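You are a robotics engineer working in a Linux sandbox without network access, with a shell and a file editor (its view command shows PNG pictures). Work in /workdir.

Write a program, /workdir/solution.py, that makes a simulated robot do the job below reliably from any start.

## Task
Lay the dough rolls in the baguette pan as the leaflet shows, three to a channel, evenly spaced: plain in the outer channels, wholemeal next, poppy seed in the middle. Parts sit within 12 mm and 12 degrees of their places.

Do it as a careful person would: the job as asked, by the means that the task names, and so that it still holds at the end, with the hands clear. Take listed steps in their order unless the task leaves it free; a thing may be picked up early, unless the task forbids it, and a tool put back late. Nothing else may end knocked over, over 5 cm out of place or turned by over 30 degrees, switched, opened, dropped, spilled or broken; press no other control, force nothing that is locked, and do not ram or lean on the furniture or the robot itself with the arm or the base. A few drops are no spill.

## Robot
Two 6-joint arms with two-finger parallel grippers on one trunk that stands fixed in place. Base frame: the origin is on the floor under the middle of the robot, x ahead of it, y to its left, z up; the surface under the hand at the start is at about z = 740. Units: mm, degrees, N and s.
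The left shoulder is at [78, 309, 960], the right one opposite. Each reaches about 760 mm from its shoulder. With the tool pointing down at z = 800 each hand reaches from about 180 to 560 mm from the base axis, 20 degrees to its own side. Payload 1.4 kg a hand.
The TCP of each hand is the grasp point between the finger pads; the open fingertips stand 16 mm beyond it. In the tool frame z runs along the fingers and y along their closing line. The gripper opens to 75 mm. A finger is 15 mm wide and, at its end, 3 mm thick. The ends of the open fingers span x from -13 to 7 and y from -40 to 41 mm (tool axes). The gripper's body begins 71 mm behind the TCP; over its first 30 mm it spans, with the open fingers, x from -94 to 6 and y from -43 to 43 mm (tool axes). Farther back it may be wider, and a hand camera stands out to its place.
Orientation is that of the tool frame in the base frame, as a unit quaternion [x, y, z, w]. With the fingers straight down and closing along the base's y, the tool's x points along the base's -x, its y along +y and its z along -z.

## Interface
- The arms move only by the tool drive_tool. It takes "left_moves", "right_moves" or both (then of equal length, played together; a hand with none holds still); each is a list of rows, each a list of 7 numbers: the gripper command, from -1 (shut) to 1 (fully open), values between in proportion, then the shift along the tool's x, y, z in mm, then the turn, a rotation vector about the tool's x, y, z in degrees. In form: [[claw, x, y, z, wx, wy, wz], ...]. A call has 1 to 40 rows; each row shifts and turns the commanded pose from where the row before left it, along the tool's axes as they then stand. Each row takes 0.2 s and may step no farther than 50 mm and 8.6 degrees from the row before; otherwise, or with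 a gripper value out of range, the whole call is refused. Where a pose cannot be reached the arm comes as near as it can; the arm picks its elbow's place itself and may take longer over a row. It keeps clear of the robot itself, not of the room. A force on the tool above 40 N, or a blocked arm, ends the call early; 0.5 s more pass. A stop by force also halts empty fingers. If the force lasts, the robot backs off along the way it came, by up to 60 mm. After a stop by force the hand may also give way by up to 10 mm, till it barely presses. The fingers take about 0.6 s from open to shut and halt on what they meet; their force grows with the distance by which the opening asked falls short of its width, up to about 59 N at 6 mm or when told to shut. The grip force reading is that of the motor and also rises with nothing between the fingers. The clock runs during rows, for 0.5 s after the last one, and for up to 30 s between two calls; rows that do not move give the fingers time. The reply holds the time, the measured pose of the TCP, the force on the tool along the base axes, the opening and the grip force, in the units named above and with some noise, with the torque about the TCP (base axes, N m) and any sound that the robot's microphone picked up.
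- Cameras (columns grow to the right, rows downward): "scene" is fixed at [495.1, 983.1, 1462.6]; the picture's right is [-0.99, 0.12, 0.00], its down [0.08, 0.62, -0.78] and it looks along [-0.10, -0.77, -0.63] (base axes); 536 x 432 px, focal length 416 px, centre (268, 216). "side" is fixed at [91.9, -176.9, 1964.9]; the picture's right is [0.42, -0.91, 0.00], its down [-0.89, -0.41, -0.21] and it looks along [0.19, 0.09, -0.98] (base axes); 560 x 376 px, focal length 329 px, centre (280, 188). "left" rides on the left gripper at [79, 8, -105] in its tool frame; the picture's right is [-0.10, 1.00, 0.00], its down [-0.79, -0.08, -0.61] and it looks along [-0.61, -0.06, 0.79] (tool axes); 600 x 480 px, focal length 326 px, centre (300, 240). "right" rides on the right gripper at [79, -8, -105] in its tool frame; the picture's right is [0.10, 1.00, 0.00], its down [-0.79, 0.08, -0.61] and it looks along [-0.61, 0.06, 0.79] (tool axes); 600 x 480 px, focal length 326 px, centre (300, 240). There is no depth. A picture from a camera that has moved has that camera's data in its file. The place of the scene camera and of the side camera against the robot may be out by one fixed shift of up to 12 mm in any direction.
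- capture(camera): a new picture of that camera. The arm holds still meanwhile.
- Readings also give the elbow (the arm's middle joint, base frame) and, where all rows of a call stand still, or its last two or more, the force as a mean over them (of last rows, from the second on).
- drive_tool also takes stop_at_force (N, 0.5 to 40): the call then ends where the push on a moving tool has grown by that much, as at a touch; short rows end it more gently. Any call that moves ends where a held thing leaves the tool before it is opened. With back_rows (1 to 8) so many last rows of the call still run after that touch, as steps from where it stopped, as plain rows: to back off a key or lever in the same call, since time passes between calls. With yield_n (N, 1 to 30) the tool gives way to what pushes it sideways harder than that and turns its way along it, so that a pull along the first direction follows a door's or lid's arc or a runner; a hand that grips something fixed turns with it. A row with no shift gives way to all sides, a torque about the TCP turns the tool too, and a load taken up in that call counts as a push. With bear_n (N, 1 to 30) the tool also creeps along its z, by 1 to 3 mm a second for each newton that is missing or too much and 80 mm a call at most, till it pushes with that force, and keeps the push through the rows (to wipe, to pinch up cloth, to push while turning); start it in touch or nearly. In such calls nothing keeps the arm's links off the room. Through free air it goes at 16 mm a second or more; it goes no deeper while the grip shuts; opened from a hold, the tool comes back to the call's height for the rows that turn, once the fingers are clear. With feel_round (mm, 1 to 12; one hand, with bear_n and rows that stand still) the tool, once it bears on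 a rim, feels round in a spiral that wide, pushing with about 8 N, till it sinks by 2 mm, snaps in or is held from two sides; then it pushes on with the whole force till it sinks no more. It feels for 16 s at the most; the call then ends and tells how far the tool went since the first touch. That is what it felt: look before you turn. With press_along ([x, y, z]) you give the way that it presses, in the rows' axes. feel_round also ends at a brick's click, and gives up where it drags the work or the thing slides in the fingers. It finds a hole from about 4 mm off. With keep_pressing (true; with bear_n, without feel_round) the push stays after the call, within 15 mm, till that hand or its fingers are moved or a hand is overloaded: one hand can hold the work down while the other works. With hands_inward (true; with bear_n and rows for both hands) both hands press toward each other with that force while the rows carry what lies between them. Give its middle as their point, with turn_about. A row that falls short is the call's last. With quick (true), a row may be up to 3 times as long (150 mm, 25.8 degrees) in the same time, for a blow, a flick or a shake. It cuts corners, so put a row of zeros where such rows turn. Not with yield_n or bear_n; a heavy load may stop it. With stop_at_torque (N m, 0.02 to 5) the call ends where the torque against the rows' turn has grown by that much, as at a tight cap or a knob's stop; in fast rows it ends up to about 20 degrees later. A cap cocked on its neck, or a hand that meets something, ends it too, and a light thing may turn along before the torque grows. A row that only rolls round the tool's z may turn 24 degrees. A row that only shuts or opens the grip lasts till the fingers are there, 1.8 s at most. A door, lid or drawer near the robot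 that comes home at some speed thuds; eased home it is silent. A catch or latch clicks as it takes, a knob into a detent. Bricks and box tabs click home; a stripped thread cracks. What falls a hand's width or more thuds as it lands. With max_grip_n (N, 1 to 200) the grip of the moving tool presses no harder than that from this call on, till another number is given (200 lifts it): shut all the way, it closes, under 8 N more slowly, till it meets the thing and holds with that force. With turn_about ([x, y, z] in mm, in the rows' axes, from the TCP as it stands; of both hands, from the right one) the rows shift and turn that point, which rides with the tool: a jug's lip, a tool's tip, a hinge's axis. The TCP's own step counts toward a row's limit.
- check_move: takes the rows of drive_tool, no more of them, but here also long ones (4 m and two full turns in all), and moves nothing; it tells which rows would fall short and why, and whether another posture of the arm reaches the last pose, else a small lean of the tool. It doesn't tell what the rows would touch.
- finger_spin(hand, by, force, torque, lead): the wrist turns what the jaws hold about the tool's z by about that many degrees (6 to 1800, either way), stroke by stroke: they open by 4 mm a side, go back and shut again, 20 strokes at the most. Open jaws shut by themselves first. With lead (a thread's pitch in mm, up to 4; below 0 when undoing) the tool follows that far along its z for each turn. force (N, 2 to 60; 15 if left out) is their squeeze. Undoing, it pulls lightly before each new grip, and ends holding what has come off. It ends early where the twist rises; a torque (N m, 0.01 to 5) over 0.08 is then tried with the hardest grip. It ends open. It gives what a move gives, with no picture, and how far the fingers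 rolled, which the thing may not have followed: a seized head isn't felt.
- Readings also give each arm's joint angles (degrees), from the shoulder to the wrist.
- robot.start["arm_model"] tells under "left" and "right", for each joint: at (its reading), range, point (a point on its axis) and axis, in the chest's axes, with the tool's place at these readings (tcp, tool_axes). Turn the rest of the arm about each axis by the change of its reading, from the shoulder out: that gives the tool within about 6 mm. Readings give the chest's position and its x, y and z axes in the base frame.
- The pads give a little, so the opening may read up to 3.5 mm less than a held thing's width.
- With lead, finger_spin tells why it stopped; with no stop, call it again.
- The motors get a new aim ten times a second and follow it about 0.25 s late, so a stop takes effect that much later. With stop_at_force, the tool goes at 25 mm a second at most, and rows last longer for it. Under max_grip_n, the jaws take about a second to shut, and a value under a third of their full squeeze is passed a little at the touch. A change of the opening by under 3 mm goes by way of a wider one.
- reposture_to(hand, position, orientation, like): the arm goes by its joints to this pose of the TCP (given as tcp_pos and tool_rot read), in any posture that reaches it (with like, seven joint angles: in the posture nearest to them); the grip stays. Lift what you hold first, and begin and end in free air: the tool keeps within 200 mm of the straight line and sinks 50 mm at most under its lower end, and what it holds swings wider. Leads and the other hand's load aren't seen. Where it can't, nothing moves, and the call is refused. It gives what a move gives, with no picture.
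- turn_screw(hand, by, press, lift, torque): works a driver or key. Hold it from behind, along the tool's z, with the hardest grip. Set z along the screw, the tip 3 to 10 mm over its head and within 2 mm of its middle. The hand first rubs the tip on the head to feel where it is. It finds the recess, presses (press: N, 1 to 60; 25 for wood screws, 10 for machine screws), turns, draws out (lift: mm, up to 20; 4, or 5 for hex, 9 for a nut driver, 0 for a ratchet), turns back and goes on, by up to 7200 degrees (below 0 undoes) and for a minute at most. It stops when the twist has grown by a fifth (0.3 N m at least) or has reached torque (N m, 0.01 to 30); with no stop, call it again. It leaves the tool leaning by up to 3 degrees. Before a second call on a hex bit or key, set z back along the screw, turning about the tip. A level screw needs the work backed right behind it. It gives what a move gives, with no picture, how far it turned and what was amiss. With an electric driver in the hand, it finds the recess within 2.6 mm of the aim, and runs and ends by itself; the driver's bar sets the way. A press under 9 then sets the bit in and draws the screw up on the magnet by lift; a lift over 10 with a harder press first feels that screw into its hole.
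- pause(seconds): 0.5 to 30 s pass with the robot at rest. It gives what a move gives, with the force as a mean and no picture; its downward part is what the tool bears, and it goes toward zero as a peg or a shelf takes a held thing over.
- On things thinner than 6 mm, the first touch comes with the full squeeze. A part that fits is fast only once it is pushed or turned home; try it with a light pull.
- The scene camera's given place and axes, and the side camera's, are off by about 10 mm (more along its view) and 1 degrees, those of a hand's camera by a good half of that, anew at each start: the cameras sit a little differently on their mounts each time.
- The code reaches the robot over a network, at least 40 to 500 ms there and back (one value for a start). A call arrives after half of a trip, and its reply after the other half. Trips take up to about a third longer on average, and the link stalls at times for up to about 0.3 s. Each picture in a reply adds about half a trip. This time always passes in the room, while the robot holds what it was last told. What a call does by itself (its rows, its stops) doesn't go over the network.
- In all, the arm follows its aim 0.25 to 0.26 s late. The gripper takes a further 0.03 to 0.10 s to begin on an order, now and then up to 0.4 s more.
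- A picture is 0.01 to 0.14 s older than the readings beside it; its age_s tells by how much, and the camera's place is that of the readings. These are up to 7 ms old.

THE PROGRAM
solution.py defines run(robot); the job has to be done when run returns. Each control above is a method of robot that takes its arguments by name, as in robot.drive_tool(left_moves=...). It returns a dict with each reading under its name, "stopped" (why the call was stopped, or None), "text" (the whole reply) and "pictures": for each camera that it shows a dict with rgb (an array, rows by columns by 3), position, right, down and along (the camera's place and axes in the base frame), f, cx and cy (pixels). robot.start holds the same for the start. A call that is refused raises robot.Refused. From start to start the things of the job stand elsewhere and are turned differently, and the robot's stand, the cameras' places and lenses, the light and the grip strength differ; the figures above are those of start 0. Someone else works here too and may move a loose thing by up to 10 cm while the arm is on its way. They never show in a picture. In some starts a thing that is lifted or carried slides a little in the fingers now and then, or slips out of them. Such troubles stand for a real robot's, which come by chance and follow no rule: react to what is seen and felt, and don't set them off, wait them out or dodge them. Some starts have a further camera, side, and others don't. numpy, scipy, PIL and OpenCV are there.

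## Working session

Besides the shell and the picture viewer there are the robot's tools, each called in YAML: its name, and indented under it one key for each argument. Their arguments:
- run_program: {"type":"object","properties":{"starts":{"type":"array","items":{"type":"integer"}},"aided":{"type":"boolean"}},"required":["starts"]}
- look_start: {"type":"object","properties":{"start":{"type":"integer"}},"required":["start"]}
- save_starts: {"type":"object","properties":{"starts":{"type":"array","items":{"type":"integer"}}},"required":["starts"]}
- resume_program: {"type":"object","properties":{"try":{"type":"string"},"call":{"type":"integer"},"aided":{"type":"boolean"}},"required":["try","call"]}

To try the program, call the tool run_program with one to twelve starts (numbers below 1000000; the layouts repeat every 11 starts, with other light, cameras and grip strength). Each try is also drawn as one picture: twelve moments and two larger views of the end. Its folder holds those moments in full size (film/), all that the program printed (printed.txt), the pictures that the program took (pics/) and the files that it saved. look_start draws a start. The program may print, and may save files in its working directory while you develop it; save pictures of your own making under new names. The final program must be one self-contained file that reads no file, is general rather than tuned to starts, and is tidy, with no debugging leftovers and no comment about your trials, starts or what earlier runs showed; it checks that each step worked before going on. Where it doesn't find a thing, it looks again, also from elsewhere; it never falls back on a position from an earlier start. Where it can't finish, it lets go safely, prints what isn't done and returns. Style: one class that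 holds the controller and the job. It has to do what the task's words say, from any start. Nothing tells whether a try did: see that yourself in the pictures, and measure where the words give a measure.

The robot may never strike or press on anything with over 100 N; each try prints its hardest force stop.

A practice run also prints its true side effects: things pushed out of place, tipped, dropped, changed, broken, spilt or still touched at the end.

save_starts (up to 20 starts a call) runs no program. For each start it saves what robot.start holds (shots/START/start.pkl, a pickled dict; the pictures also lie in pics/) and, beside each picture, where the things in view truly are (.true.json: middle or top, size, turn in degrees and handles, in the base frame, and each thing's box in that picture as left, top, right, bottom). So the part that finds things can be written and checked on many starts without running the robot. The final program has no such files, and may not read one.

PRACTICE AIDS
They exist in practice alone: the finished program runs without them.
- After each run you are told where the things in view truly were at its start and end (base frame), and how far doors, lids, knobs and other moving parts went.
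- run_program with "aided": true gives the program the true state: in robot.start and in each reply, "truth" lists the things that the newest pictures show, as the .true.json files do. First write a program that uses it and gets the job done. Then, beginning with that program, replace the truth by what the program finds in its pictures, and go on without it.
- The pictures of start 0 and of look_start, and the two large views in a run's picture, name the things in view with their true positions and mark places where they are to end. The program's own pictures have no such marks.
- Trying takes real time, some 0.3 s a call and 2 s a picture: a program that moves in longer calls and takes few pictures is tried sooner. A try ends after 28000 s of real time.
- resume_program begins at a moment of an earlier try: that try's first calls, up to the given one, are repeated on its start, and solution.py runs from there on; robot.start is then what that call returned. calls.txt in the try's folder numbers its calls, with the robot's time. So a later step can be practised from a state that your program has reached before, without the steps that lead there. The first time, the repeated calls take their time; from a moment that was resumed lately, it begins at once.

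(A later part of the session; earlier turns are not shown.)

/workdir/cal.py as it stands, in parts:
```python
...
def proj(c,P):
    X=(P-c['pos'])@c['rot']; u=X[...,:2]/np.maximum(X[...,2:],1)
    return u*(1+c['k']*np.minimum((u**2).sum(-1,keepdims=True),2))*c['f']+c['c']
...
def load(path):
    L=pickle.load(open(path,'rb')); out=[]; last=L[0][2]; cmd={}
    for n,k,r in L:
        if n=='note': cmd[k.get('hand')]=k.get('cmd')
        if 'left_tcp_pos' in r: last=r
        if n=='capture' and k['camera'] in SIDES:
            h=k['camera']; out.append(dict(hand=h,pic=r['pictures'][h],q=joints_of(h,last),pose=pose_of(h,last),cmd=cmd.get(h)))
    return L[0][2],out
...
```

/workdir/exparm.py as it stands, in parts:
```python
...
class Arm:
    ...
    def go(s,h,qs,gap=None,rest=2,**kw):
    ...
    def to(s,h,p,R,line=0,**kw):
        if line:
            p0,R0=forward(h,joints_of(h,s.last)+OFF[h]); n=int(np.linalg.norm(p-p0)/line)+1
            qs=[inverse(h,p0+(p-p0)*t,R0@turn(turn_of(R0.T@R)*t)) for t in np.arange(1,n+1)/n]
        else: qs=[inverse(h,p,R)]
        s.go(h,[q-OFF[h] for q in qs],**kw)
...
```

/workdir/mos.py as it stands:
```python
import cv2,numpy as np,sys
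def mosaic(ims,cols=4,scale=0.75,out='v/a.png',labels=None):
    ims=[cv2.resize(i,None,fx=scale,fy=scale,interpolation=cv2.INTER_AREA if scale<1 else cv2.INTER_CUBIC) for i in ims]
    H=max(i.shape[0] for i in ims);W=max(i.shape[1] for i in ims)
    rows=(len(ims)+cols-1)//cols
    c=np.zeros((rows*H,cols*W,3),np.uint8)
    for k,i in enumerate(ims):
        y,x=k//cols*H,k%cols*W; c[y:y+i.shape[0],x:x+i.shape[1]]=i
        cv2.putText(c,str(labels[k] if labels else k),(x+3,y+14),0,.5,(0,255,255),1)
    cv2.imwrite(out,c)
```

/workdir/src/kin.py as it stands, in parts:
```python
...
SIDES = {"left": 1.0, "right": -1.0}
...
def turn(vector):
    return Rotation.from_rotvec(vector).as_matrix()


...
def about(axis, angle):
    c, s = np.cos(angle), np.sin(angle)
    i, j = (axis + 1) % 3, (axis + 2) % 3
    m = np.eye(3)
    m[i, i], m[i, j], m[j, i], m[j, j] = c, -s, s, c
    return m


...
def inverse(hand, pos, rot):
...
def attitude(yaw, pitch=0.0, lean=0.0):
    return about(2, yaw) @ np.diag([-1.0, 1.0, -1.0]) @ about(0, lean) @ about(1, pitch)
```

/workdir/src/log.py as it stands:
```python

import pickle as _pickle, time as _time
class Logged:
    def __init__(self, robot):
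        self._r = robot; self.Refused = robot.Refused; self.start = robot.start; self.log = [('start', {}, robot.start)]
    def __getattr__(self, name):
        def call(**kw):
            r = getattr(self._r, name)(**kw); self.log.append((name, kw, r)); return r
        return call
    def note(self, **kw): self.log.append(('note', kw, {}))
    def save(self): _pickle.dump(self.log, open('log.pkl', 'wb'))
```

View /workdir/v/a.png

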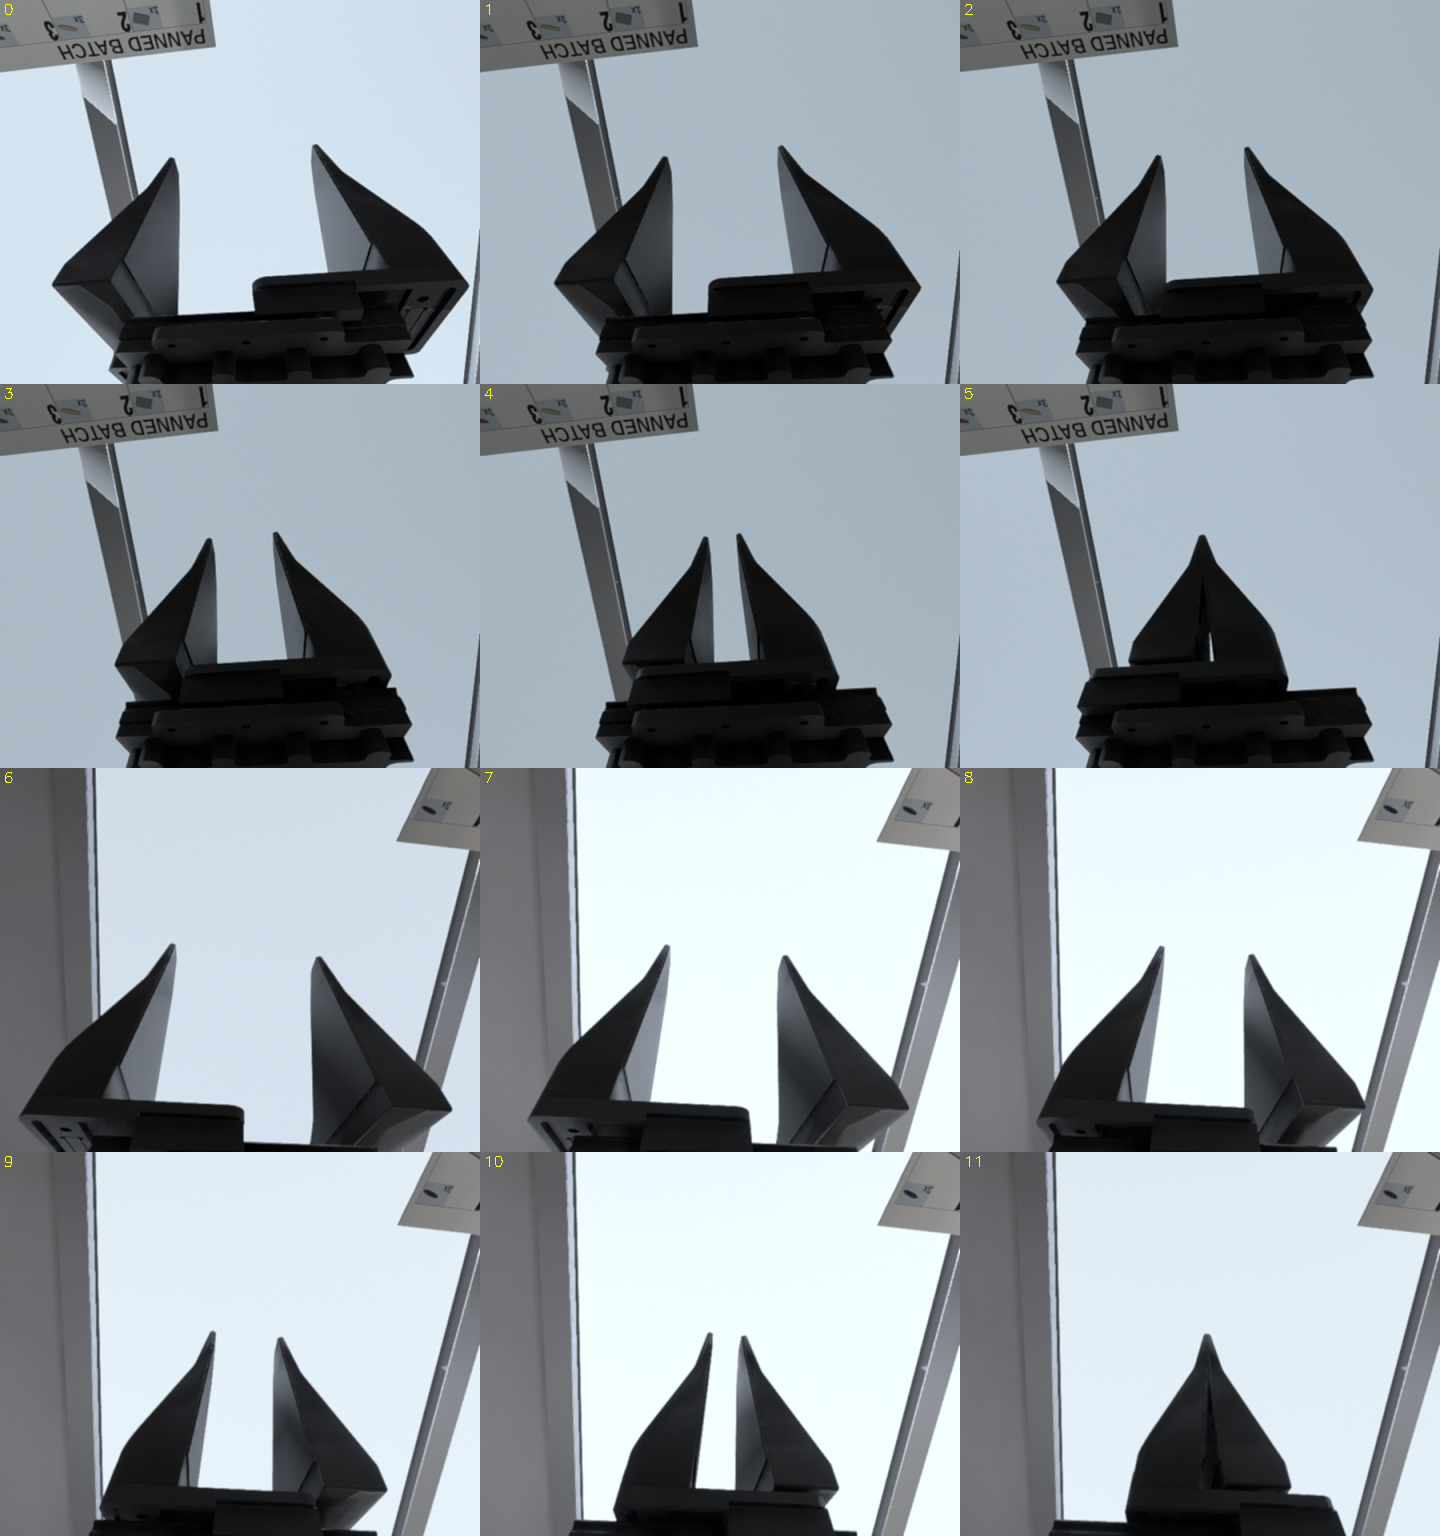

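View /workdir/v/b.png

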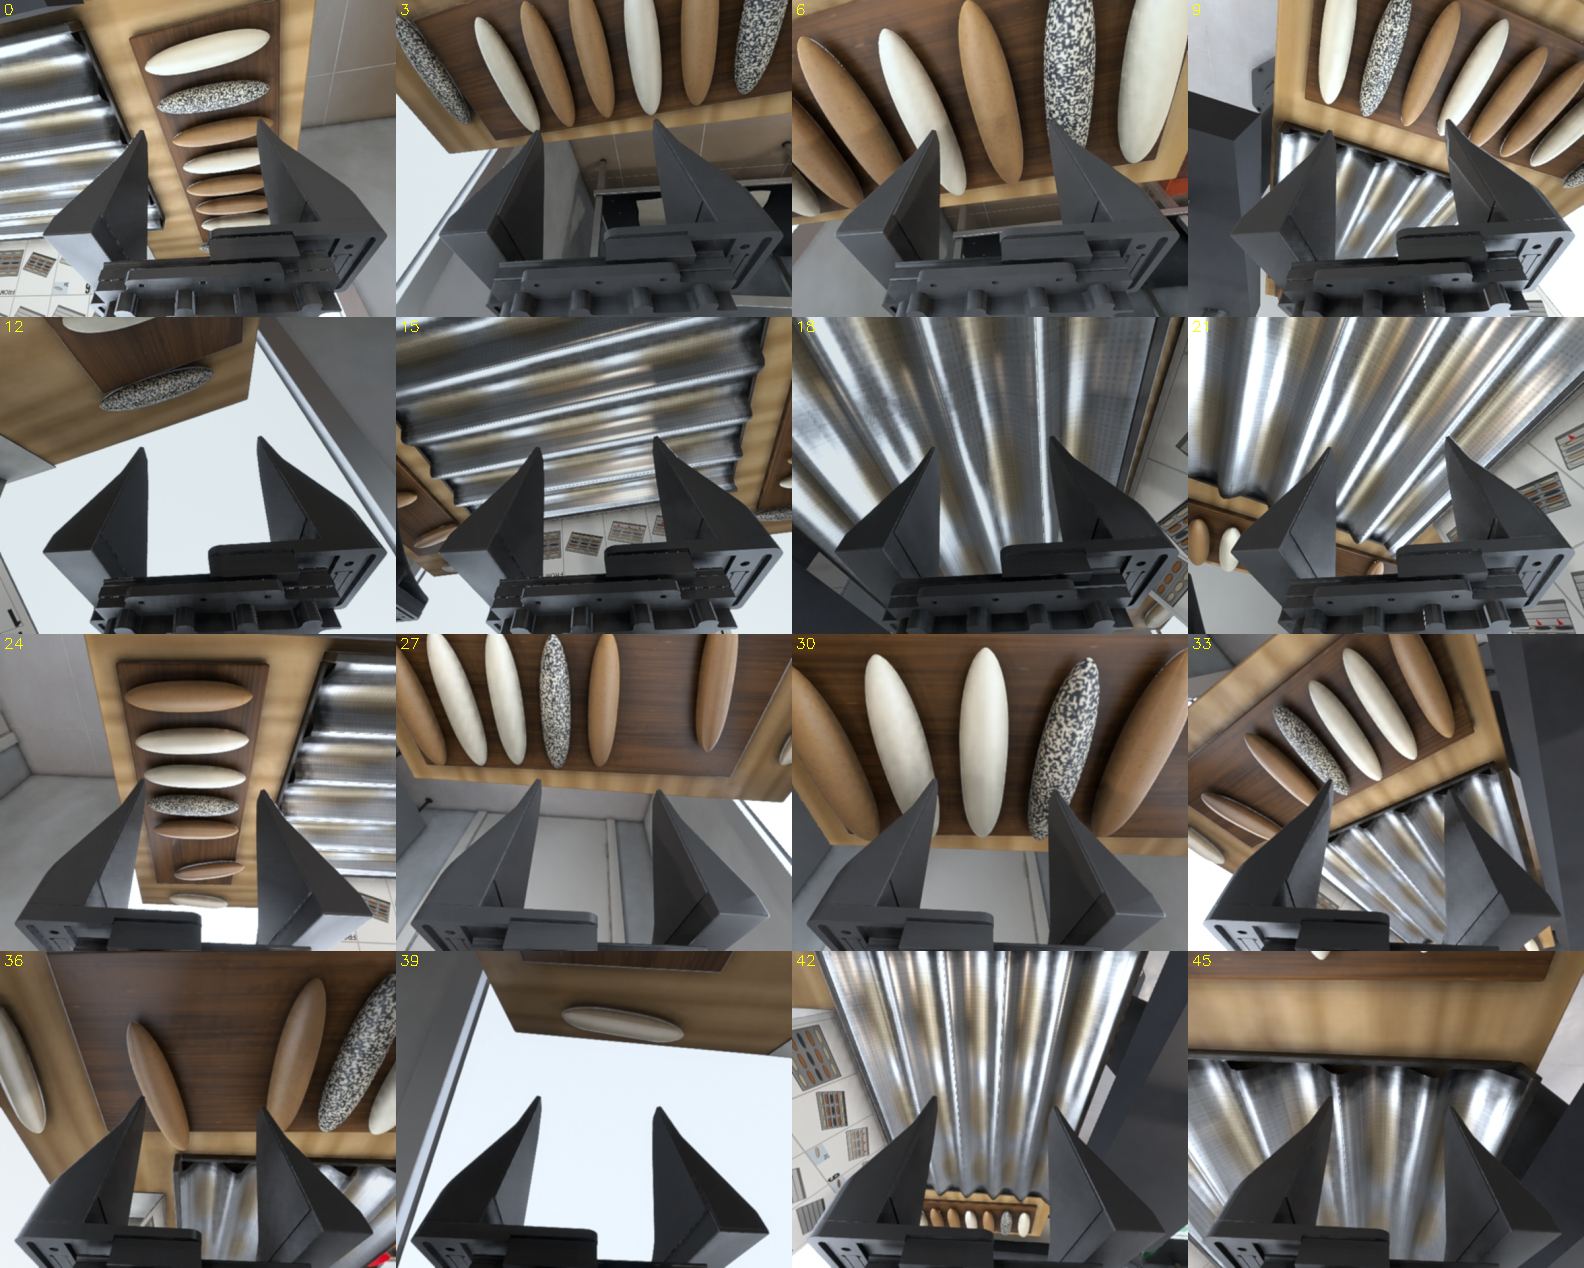

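save_starts:
  starts: [11,12,13,14,15,16,17,18,19,20,21,1007,20010,333331,500001,777,4242,99999]

```text
shots/11: start.pkl, pics/000_scene.true.json, pics/000_right.true.json, pics/000_left.true.json, pics/000_side.true.json
shots/12: start.pkl, pics/000_scene.true.json, pics/000_right.true.json, pics/000_left.true.json, pics/000_side.true.json
shots/13: start.pkl, pics/000_scene.true.json, pics/000_right.true.json, pics/000_left.true.json, pics/000_side.true.json
shots/14: start.pkl, pics/000_scene.true.json, pics/000_right.true.json, pics/000_left.true.json, pics/000_side.true.json
shots/15: start.pkl, pics/000_scene.true.json, pics/000_right.true.json, pics/000_left.true.json, pics/000_side.true.json
shots/16: start.pkl, pics/000_scene.true.json, pics/000_right.true.json, pics/000_left.true.json, pics/000_side.true.json
shots/17: start.pkl, pics/000_scene.true.json, pics/000_right.true.json, pics/000_left.true.json, pics/000_side.true.json
shots/18: start.pkl, pics/000_scene.true.json, pics/000_right.true.json, pics/000_left.true.json, pics/000_side.true.json
shots/19: start.pkl, pics/000_scene.true.json, pics/000_right.true.json, pics/000_left.true.json, pics/000_side.true.json
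shots/20: start.pkl, pics/000_scene.true.json, pics/000_right.true.json, pics/000_left.true.json, pics/000_side.true.json
shots/21: start.pkl, pics/000_scene.true.json, pics/000_right.true.json, pics/000_left.true.json, pics/000_side.true.json
shots/1007: start.pkl, pics/000_scene.true.json, pics/000_right.true.json, pics/000_left.true.json, pics/000_side.true.json
shots/20010: start.pkl, pics/000_scene.true.json, pics/000_right.true.json, pics/000_left.true.json, pics/000_side.true.json
shots/333331: start.pkl, pics/000_scene.true.json, pics/000_right.true.json, pics/000_left.true.json, pics/000_side.true.json
shots/500001: start.pkl, pics/000_scene.true.json, pics/000_right.true.json, pics/000_left.true.json, pics/000_side.true.json
shots/777: start.pkl, pics/000_scene.true.json, pics/000_right.true.json, pics/000_left.true.json, pics/000_side.true.json
shots/4242: start.pkl, pics/000_scene.true.json, pics/000_right.true.json, pics/000_left.true.json, pics/000_side.true.json
shots/99999: start.pkl, pics/000_scene.true.json, pics/000_right.true.json, pics/000_left.true.json, pics/000_side.true.json
```

```bash
cd /workdir; cat > t_a.py <<'E'
from cal import *
from mos import mosaic
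import json,glob,os
def truth(s):
    T={}
    for f in glob.glob(f'shots/{s}/pics/*.true.json'):
        for t in json.load(open(f))['things']: T[(t['name'],tuple(t['centre']))]=t
    return list(T.values())
for s in sorted(map(int,os.listdir('shots')),key=lambda s:(s%11,s)):
    T=truth(s); d=pickle.load(open(f'shots/{s}/start.pkl','rb'))
    pan=[t for t in T if 'pan' in t['name']][0]
    odd=[(t['name'][:2],*map(int,t['centre']),int(t['yaw']),t['tilt']) for t in T if 'roll' in t['name'] and (t['tilt']>2 or t['centre'][2]<765 or t['centre'][0]>570 or abs(abs(t['yaw'])-90)>25)]
    print(s,s%11,pan['centre'][:2],len(T),np.round(d['left_tcp_pos']),np.round(d['right_tcp_pos']),'side' in d['pictures'],odd if s<11 else hash(str(sorted(odd)))==hh)
    if s<11: hh=hash(str(sorted(odd)))
print({t['name'] for s in range(11) for t in truth(s)})
ss=[0,1,2,3,4,5,6,7,8,9,10,11,12,13,14,1007]
mosaic([pickle.load(open(f'shots/{s}/start.pkl','rb'))['pictures']['scene']['rgb'][...,::-1] for s in ss],cols=4,scale=.72,labels=ss)
E
python t_a.py
```

```text
0 0 [380.0, -5.0] 16 [284. 429. 961.] [ 330. -216.  963.] True [('wh', 727, 319, 756, 67, 31), ('pl', 588, 433, 767, -88, 1), ('po', 664, 514, 767, -65, 1), ('wh', 654, -407, 767, -51, 1)]
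11 0 [380.0, -5.0] 16 [284. 429. 961.] [ 344. -192.  964.] True True
1 1 [429.0, 85.0] 16 [253. 474. 960.] [ 301. -139.  963.] True [('pl', 758, 391, 756, -159, 31), ('po', 753, 596, 762, 17, 12), ('pl', 586, -327, 767, -104, 1), ('wh', 726, -346, 766, 9, 13)]
12 1 [429.0, 85.0] 16 [251. 476. 961.] [ 306. -130.  964.] True True
20010 1 [429.0, 85.0] 16 [ 253.  474. 1006.] [260. -82. 988.] True True
2 2 [380.0, 45.0] 16 [272. 447. 962.] [ 310. -125.  984.] True [('pl', 665, 553, 767, -93, 1), ('po', 739, 366, 756, -150, 31), ('wh', 627, -463, 767, 117, 1)]
13 2 [380.0, 45.0] 16 [273. 449. 960.] [ 347. -187.  964.] True True
3 3 [330.0, 45.0] 16 [266. 459. 961.] [ 344. -193.  963.] True [('wh', 666, 326, 756, 14, 31), ('wh', 683, 465, 755, 98, 1), ('pl', 448, 519, 767, -48, 1), ('pl', 527, -463, 767, 33, 1), ('wh', 675, -294, 755, 127, 3)]
14 3 [330.0, 45.0] 16 [265. 460. 962.] [ 303. -140.  963.] True True
4 4 [380.0, 45.0] 16 [ 267.  454. 1012.] [ 253.  -95. 1021.] True [('pl', 576, 481, 767, -90, 1), ('po', 706, 468, 761, -156, 21), ('wh', 676, -319, 755, 89, 1)]
15 4 [380.0, 45.0] 16 [268. 455. 992.] [ 293. -159. 1006.] True True
5 5 [380.0, -5.0] 16 [282. 432. 962.] [ 281. -180. 1000.] True [('wh', 742, 440, 756, 97, 31), ('pl', 572, 448, 767, -87, 1), ('po', 651, 507, 767, 88, 1), ('wh', 636, -415, 767, 117, 1)]
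16 5 [380.0, -5.0] 16 [283. 434. 959.] [ 283. -175. 1014.] True True
6 6 [380.0, -55.0] 16 [298. 405. 962.] [ 292. -266.  999.] True [('pl', 617, 417, 767, -88, 1), ('po', 756, 384, 759, 144, 62), ('wh', 709, -418, 752, 111, 143)]
17 6 [380.0, -55.0] 16 [296. 406. 960.] [ 359. -279.  963.] True True
1007 6 [380.0, -55.0] 16 [294. 405. 962.] [ 314. -237.  962.] True True
7 7 [380.0, 95.0] 16 [ 249.  481. 1005.] [319. -91. 964.] True [('pl', 586, 562, 767, -88, 1), ('po', 699, 538, 756, 86, 21), ('pl', 747, -332, 752, -95, 143), ('wh', 590, -317, 767, 105, 1)]
18 7 [380.0, 95.0] 16 [ 249.  481. 1008.] [ 270.  -72. 1021.] True True
777 7 [380.0, 95.0] 16 [ 248.  481. 1014.] [ 308. -124.  964.] True True
4242 7 [380.0, 95.0] 16 [ 246.  480. 1004.] [ 249. -106. 1015.] True True
500001 7 [380.0, 95.0] 16 [245. 480. 961.] [ 274. -443.  961.] True True
8 8 [430.0, 95.0] 16 [261. 459. 961.] [ 313. -108.  964.] True [('wh', 763, 471, 756, 106, 31), ('pl', 631, 529, 767, -92, 1), ('po', 689, 525, 767, -92, 1), ('po', 702, -423, 767, -75, 1), ('wh', 618, -446, 767, 91, 1)]
19 8 [430.0, 95.0] 16 [265. 461. 961.] [ 311. -116.  994.] True True
9 9 [380.0, -5.0] 16 [279. 439. 961.] [ 244. -483.  960.] True [('pl', 692, 491, 762, -28, 16), ('po', 716, 366, 759, -21, 14), ('wh', 649, -324, 763, 76, 11)]
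20 9 [380.0, -5.0] 16 [278. 437. 963.] [ 332. -213.  963.] True True
99999 9 [380.0, -5.0] 16 [279. 439. 961.] [ 326. -221.  963.] True True
333331 9 [380.0, -5.0] 16 [280. 440. 961.] [ 340. -198.  963.] True True
10 10 [430.0, -55.0] 16 [270.  44. 965.] [ 316. -236.  963.] True [('wh', 669, 421, 767, -96, 1), ('wh', 767, 439, 756, 100, 31), ('pl', 583, 349, 767, 110, 1), ('po', 763, 244, 759, 159, 26), ('po', 774, -457, 752, 118, 143), ('pl', 576, -476, 767, 88, 1), ('wh', 630, -496, 767, -89, 1)]
21 10 [430.0, -55.0] 16 [291. 415. 961.] [ 222. -503. 1012.] True True
{'five channel baguette pan', 'plain dough roll', 'poppy seed dough roll', 'wholemeal dough roll'}
```

View /workdir/v/a.png

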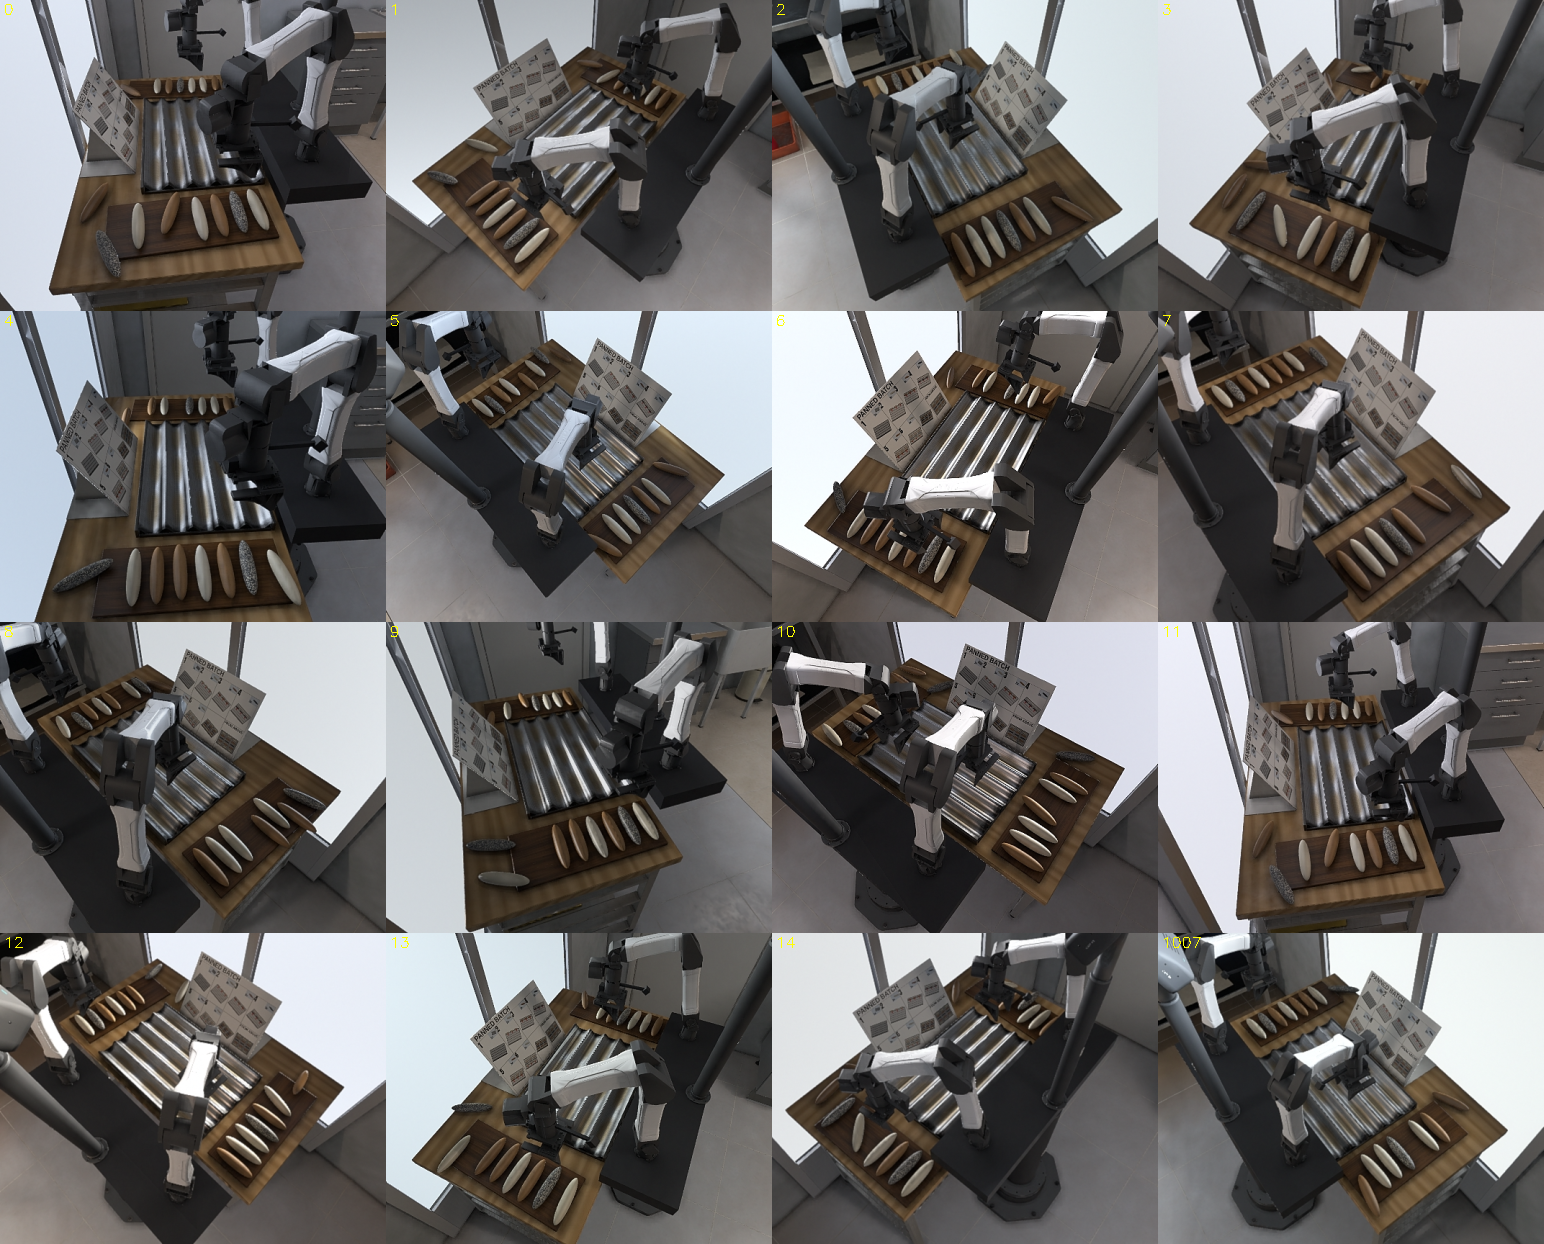

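```bash
cd /workdir; cat > exp5.py <<'E'
def lookat(h,eye,target,up_deg=18,prefer=None):
    sg=SIDES[h]; best=None
    cam=np.array([79,8*sg,-105.]); ray=np.array([-np.sin(np.radians(37.6-up_deg)),0,np.cos(np.radians(37.6-up_deg))])
    d=(target-eye)/np.linalg.norm(target-eye)
    R0=Rotation.align_vectors([d],[ray])[0].as_matrix()
    for a in np.radians(np.arange(0,360,5)):
        R=turn(d*a)@R0; p=eye-R@cam; q=inverse(h,p,R)
        if q is None: continue
        c=abs(q[5]-(prefer or 0))+.3*abs(q[4])
        if best is None or c<best[0]: best=(c,p,R)
    return best[1:] if best else None
def run(robot):
    robot=Logged(robot); A=Arm(robot); U=np.array([0,0,1.]); r=np.radians
    try:
        p,R=lookat('right',np.array([330,-20,1020.]),np.array([400,260,1010.]),22); A.to('right',p,R,rest=4)
        for yaw,pitch,gap in [(0,0,75),(-50,0,75),(-100,0,75),(-100,0,0),(90,0,75),(90,0,33),(0,-60,75),(0,-60,33)]:
            A.to('left',np.array([400,260,960.]),attitude(r(yaw),r(pitch)),gap=gap,rest=5); robot.capture(camera='right')
        p,R=lookat('right',np.array([300,-100,1020.]),np.array([400,260,900.]),22); A.to('right',p,R,rest=4)
        T=[t for t in robot.start['truth'] if 'roll' in t['name'] and t['centre'][1]>300]
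        T.sort(key=lambda t:t['centre'][0])
        for t in T[1:4]:
            c=np.array(t['centre'],float); R=attitude(r(t['yaw']%180)); print(t['name'],c)
            A.to('left',c+U*90,R,gap=55); A.to('left',c+U*7,R,line=25,rest=3); A.go('left',[],gap=0,rest=7,max_grip_n=15); print(A.last['left_finger_gap'])
            A.to('left',c+U*90,R,line=30)
            P=np.array([350,400,860.]); R2=attitude(r(80),r(28)); A.to('left',P,R2,rest=3); robot.capture(camera='left')
            ax=R2[:,0]*np.sign(R2[2,0]); print(ax)
            for D in (260,):
                p,R3=lookat('right',P+ax*D+R2[:,2]*7,P,20); A.to('right',p,R3,rest=4); robot.capture(camera='right')
            A.to('left',P,R2@about(0,r(35)),rest=3); robot.capture(camera='right')
            A.to('left',c+U*90,R); A.to('left',c+U*8,R,line=25,rest=3); A.go('left',[],gap=50,rest=4); A.to('left',c+U*90,R,line=30)
    finally: robot.save()
E
cat src/kin.py src/log.py exparm.py exp5.py > solution.py
python - <<'E'
from solution import *
r=np.radians
print(lookat('right',np.array([330,-20,1020.]),np.array([400,260,1010.]),22))
for yaw,pitch,gap in [(0,0,75),(-50,0,75),(-100,0,75),(-100,0,0),(90,0,75),(90,0,33),(0,-60,75),(0,-60,33)]: print(np.degrees(inverse('left',np.array([400,260,960.]),attitude(r(yaw),r(pitch)))))
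P=np.array([350,400,860.])
for pt in (28,-28):
  R2=attitude(r(80),r(pt));ax=R2[:,0]*np.sign(R2[2,0]);print(ax,inverse('left',P,R2),inverse('left',P,R2@about(0,r(35))),lookat('right',P+ax*260,P,20))
E
```

```text
(array([ 362.8,   99.6, 1064.2]), array([[-0.3, -0.9,  0.2],
       [-0.2,  0.2,  0.9],
       [-0.9,  0.2, -0.3]]))
[-5.9 25.5 77.7 76.7 -0.  -5.9]
[-11.3  23.   81.3  75.6  -0.   38.7]
[-14.1  15.6  91.4  73.1  -0.   85.9]
[-14.1  15.6  91.4  73.1  -0.   85.9]
[  0.7  15.   92.1  72.9  -0.  -89.3]
[  0.7  15.   92.1  72.9  -0.  -89.3]
[-10.4 -22.1 145.8  -3.3  -9.   -5.2]
[-10.4 -22.1 145.8  -3.3  -9.   -5.2]
[-0.2 -0.9  0.5] [ 0.6  0.6  1.6  1.2  0.3 -0.7] [ 0.8  0.4  2.2  0.6  0.8 -0.8] (array([303.8, 302.3, 953.7]), array([[ 0.4, -0.9,  0.3],
       [-0.7, -0.1,  0.7],
       [-0.6, -0.4, -0.7]]))
[0.2 0.9 0.5] [ 0.2  0.1  2.2  0.6 -0.4 -1.1] [ 0.4 -0.2  2.7 -0.1  0.  -0.8] None
```

```bash
cd /workdir; sed -i 's/for D in (260,)/for D in (290,)/' exp5.py; cat src/kin.py src/log.py exparm.py exp5.py > solution.py
```

```text
(no output)
```

run_program:
  starts: [7]
  aided: true

```text
start 7: the program ran to its end; ended at 121 s after 60 calls; force stops 0; side effects: none; picture: runs/011_start7/film.png
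truly, at the start (base frame, mm): five channel baguette pan middle [380.0, 95.0, 757.0], turned -90.0 degrees; plain dough roll middle [235.0, 545.0, 767.0], turned -86.0 degrees; poppy seed dough roll middle [294.0, 546.0, 767.0], turned -89.0 degrees; wholemeal dough roll middle [352.0, 553.0, 767.0], turned -86.0 degrees; plain dough roll middle [411.0, 558.0, 767.0], turned -86.0 degrees; wholemeal dough roll middle [469.0, 552.0, 767.0], turned -88.0 degrees; wholemeal dough roll middle [528.0, 560.0, 767.0], turned -89.0 degrees; plain dough roll middle [586.0, 562.0, 767.0], turned -88.0 degrees; poppy seed dough roll middle [699.0, 538.0, 756.0], turned 86.0 degrees; wholemeal dough roll middle [229.0, -367.0, 767.0], turned -87.0 degrees; plain dough roll middle [288.0, -362.0, 767.0], turned -86.0 degrees; plain dough roll middle [346.0, -355.0, 767.0], turned -89.0 degrees; poppy seed dough roll middle [405.0, -357.0, 767.0], turned -90.0 degrees; wholemeal dough roll middle [463.0, -350.0, 767.0], turned -88.0 degrees; plain dough roll middle [747.0, -332.0, 752.0], turned -95.0 degrees; wholemeal dough roll middle [590.0, -317.0, 767.0], turned 105.0 degrees
truly, at the end (base frame, mm): five channel baguette pan middle [380.0, 95.0, 757.0], turned -90.0 degrees; plain dough roll middle [235.0, 545.0, 767.0], turned -86.0 degrees; poppy seed dough roll middle [298.0, 541.0, 767.0], turned -89.0 degrees; wholemeal dough roll middle [353.0, 554.0, 767.0], turned -86.0 degrees; plain dough roll middle [413.0, 561.0, 767.0], turned -86.0 degrees; wholemeal dough roll middle [469.0, 552.0, 767.0], turned -88.0 degrees; wholemeal dough roll middle [528.0, 560.0, 767.0], turned -89.0 degrees; plain dough roll middle [586.0, 562.0, 767.0], turned -88.0 degrees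; poppy seed dough roll middle [699.0, 538.0, 756.0], turned 86.0 degrees; wholemeal dough roll middle [229.0, -367.0, 767.0], turned -87.0 degrees; plain dough roll middle [288.0, -362.0, 767.0], turned -86.0 degrees; plain dough roll middle [346.0, -355.0, 767.0], turned -89.0 degrees; poppy seed dough roll middle [405.0, -357.0, 767.0], turned -90.0 degrees; wholemeal dough roll middle [463.0, -350.0, 767.0], turned -88.0 degrees; plain dough roll middle [747.0, -332.0, 752.0], turned -95.0 degrees; wholemeal dough roll middle [590.0, -317.0, 767.0], turned 105.0 degrees
poppy seed dough roll [294. 546. 767.]
33.2
[-0.2 -0.9  0.5]
wholemeal dough roll [352. 553. 767.]
33.3
[-0.2 -0.9  0.5]
plain dough roll [411. 558. 767.]
33.5
[-0.2 -0.9  0.5]
```

```bash
cd /workdir; cat > t_a.py <<'E'
from cal import *
from mos import mosaic
st,S=load('runs/011_start7/log.pkl')
g=lambda im:np.clip((im[...,::-1]/255.)**.7*270,0,255).astype(np.uint8)
mosaic([g(s['pic']['rgb'][:300,100:500]) for s in S[:8]],cols=4,scale=1,out='v/a.png')
mosaic([s['pic']['rgb'][...,::-1] for s in S[8:]],cols=3,scale=.85,out='v/b.png')
E
python t_a.py
```

```text
(no output)
```

View /workdir/v/a.png

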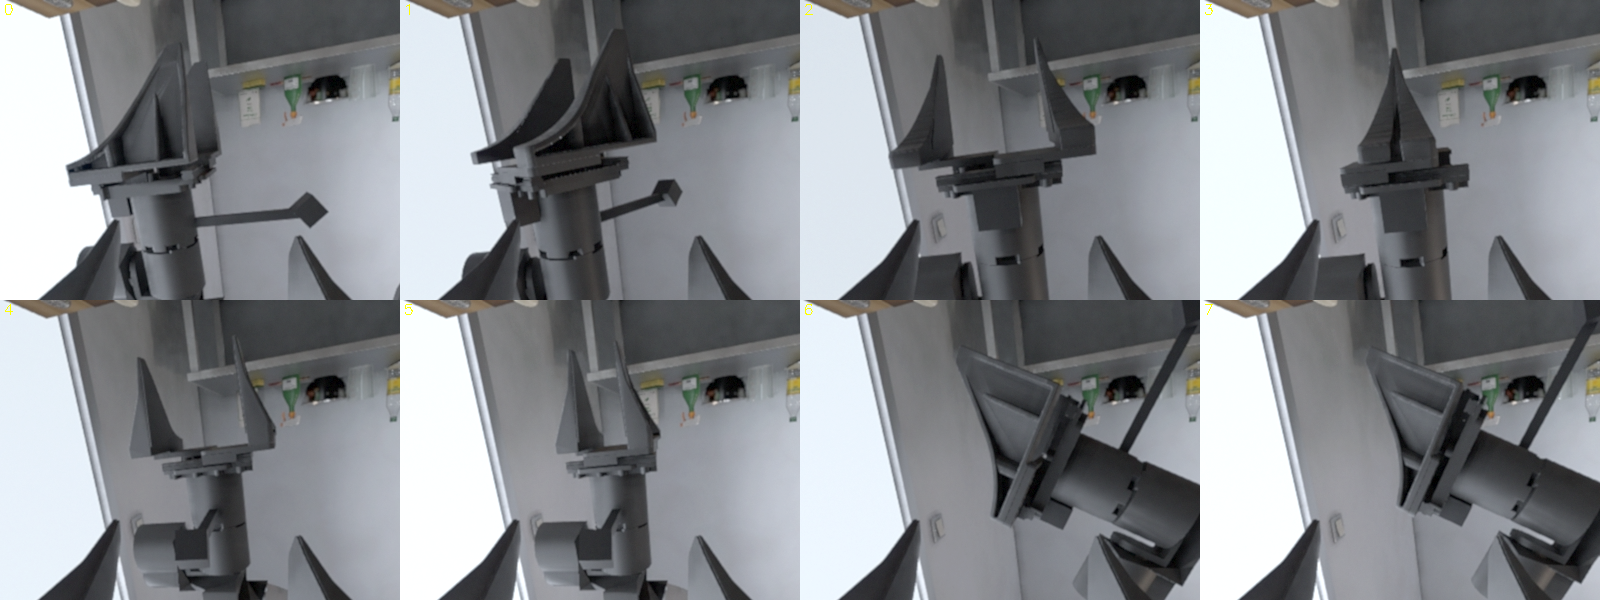

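View /workdir/v/b.png

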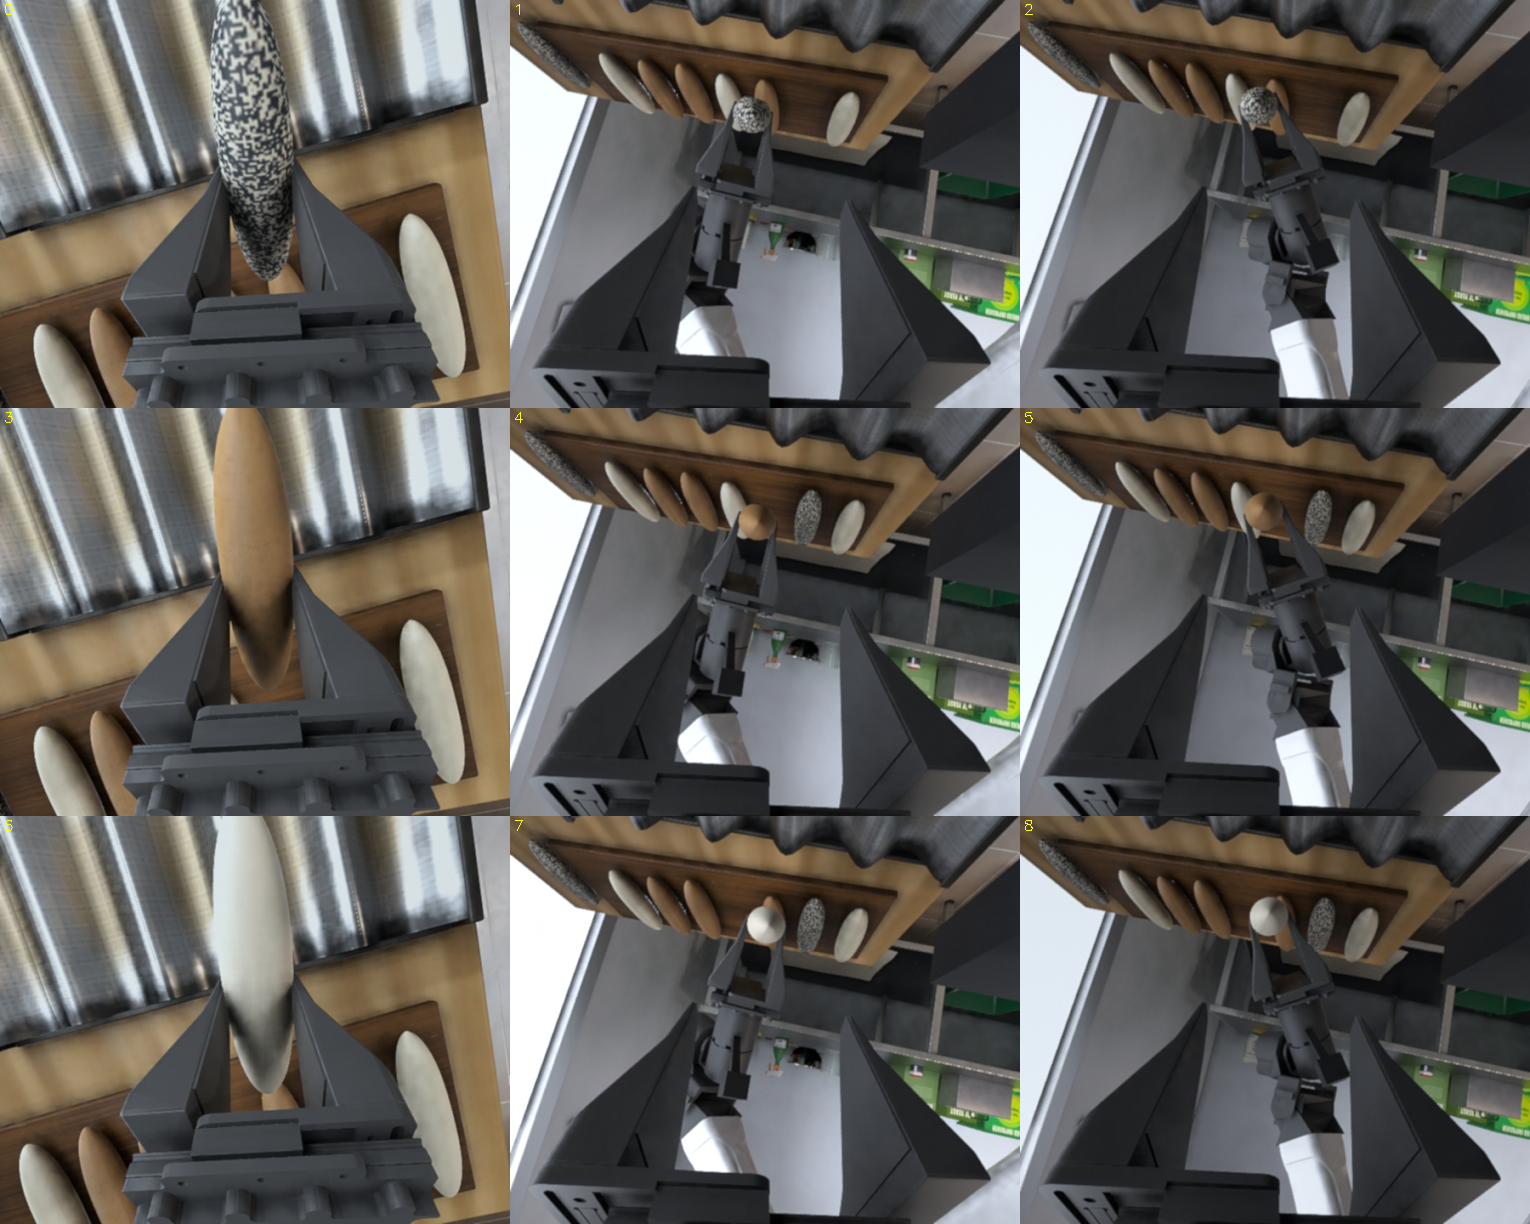

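```bash
cd /workdir; cat > t_a.py <<'E'
from cal import *
from mos import mosaic
st,S=load('runs/011_start7/log.pkl')
ims=[]
for i,(u,v) in zip((9,10,12,13,15,16),((284,135),(280,124),(291,134),(287,121),(300,129),(293,118))):
    ims.append(S[i]['pic']['rgb'][v-40:v+40,u-40:u+40,::-1])
mosaic(ims,cols=6,scale=3.3,out='v/a.png')
E
python t_a.py
```

```text
(no output)
```

View /workdir/v/a.png

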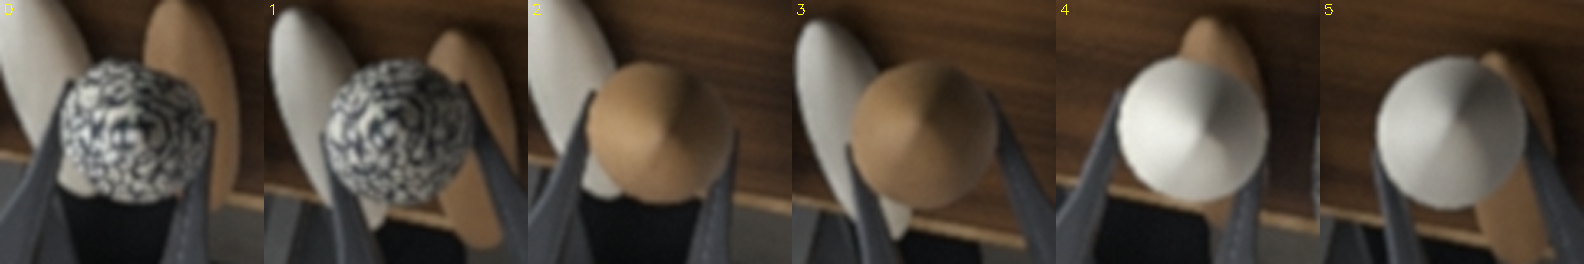

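```bash
cd /workdir; cat > t_a.py <<'E'
from cal import *
from mos import mosaic
ims=[];lab=[]
for run in ('007','008'):
  L=pickle.load(open(f'runs/{run}_start7/log.pkl','rb'))
  for n,k,r in L:
    if n=='capture' and k['camera'] in SIDES:
        p=r['pictures'][k['camera']]; c=cam(p)
        for t in r['truth']:
            if 'roll' in t['name'] and t['tilt']>25 and np.linalg.norm(t['centre']-c['pos'])<330:
                u,v=proj(c,np.array(t['centre'],float)); 
                if not(0<u<600 and 0<v<330): continue
                im=cv2.getRectSubPix(p['rgb'],(300,300),(float(u),float(v))); ims.append(im[...,::-1]); lab.append(f"{run} t{t['tilt']} {(c['pos']-t['centre']).round()}")
print(len(ims)); mosaic(ims[:20],cols=5,scale=1,labels=lab)
E
python t_a.py
```

```text
29
```

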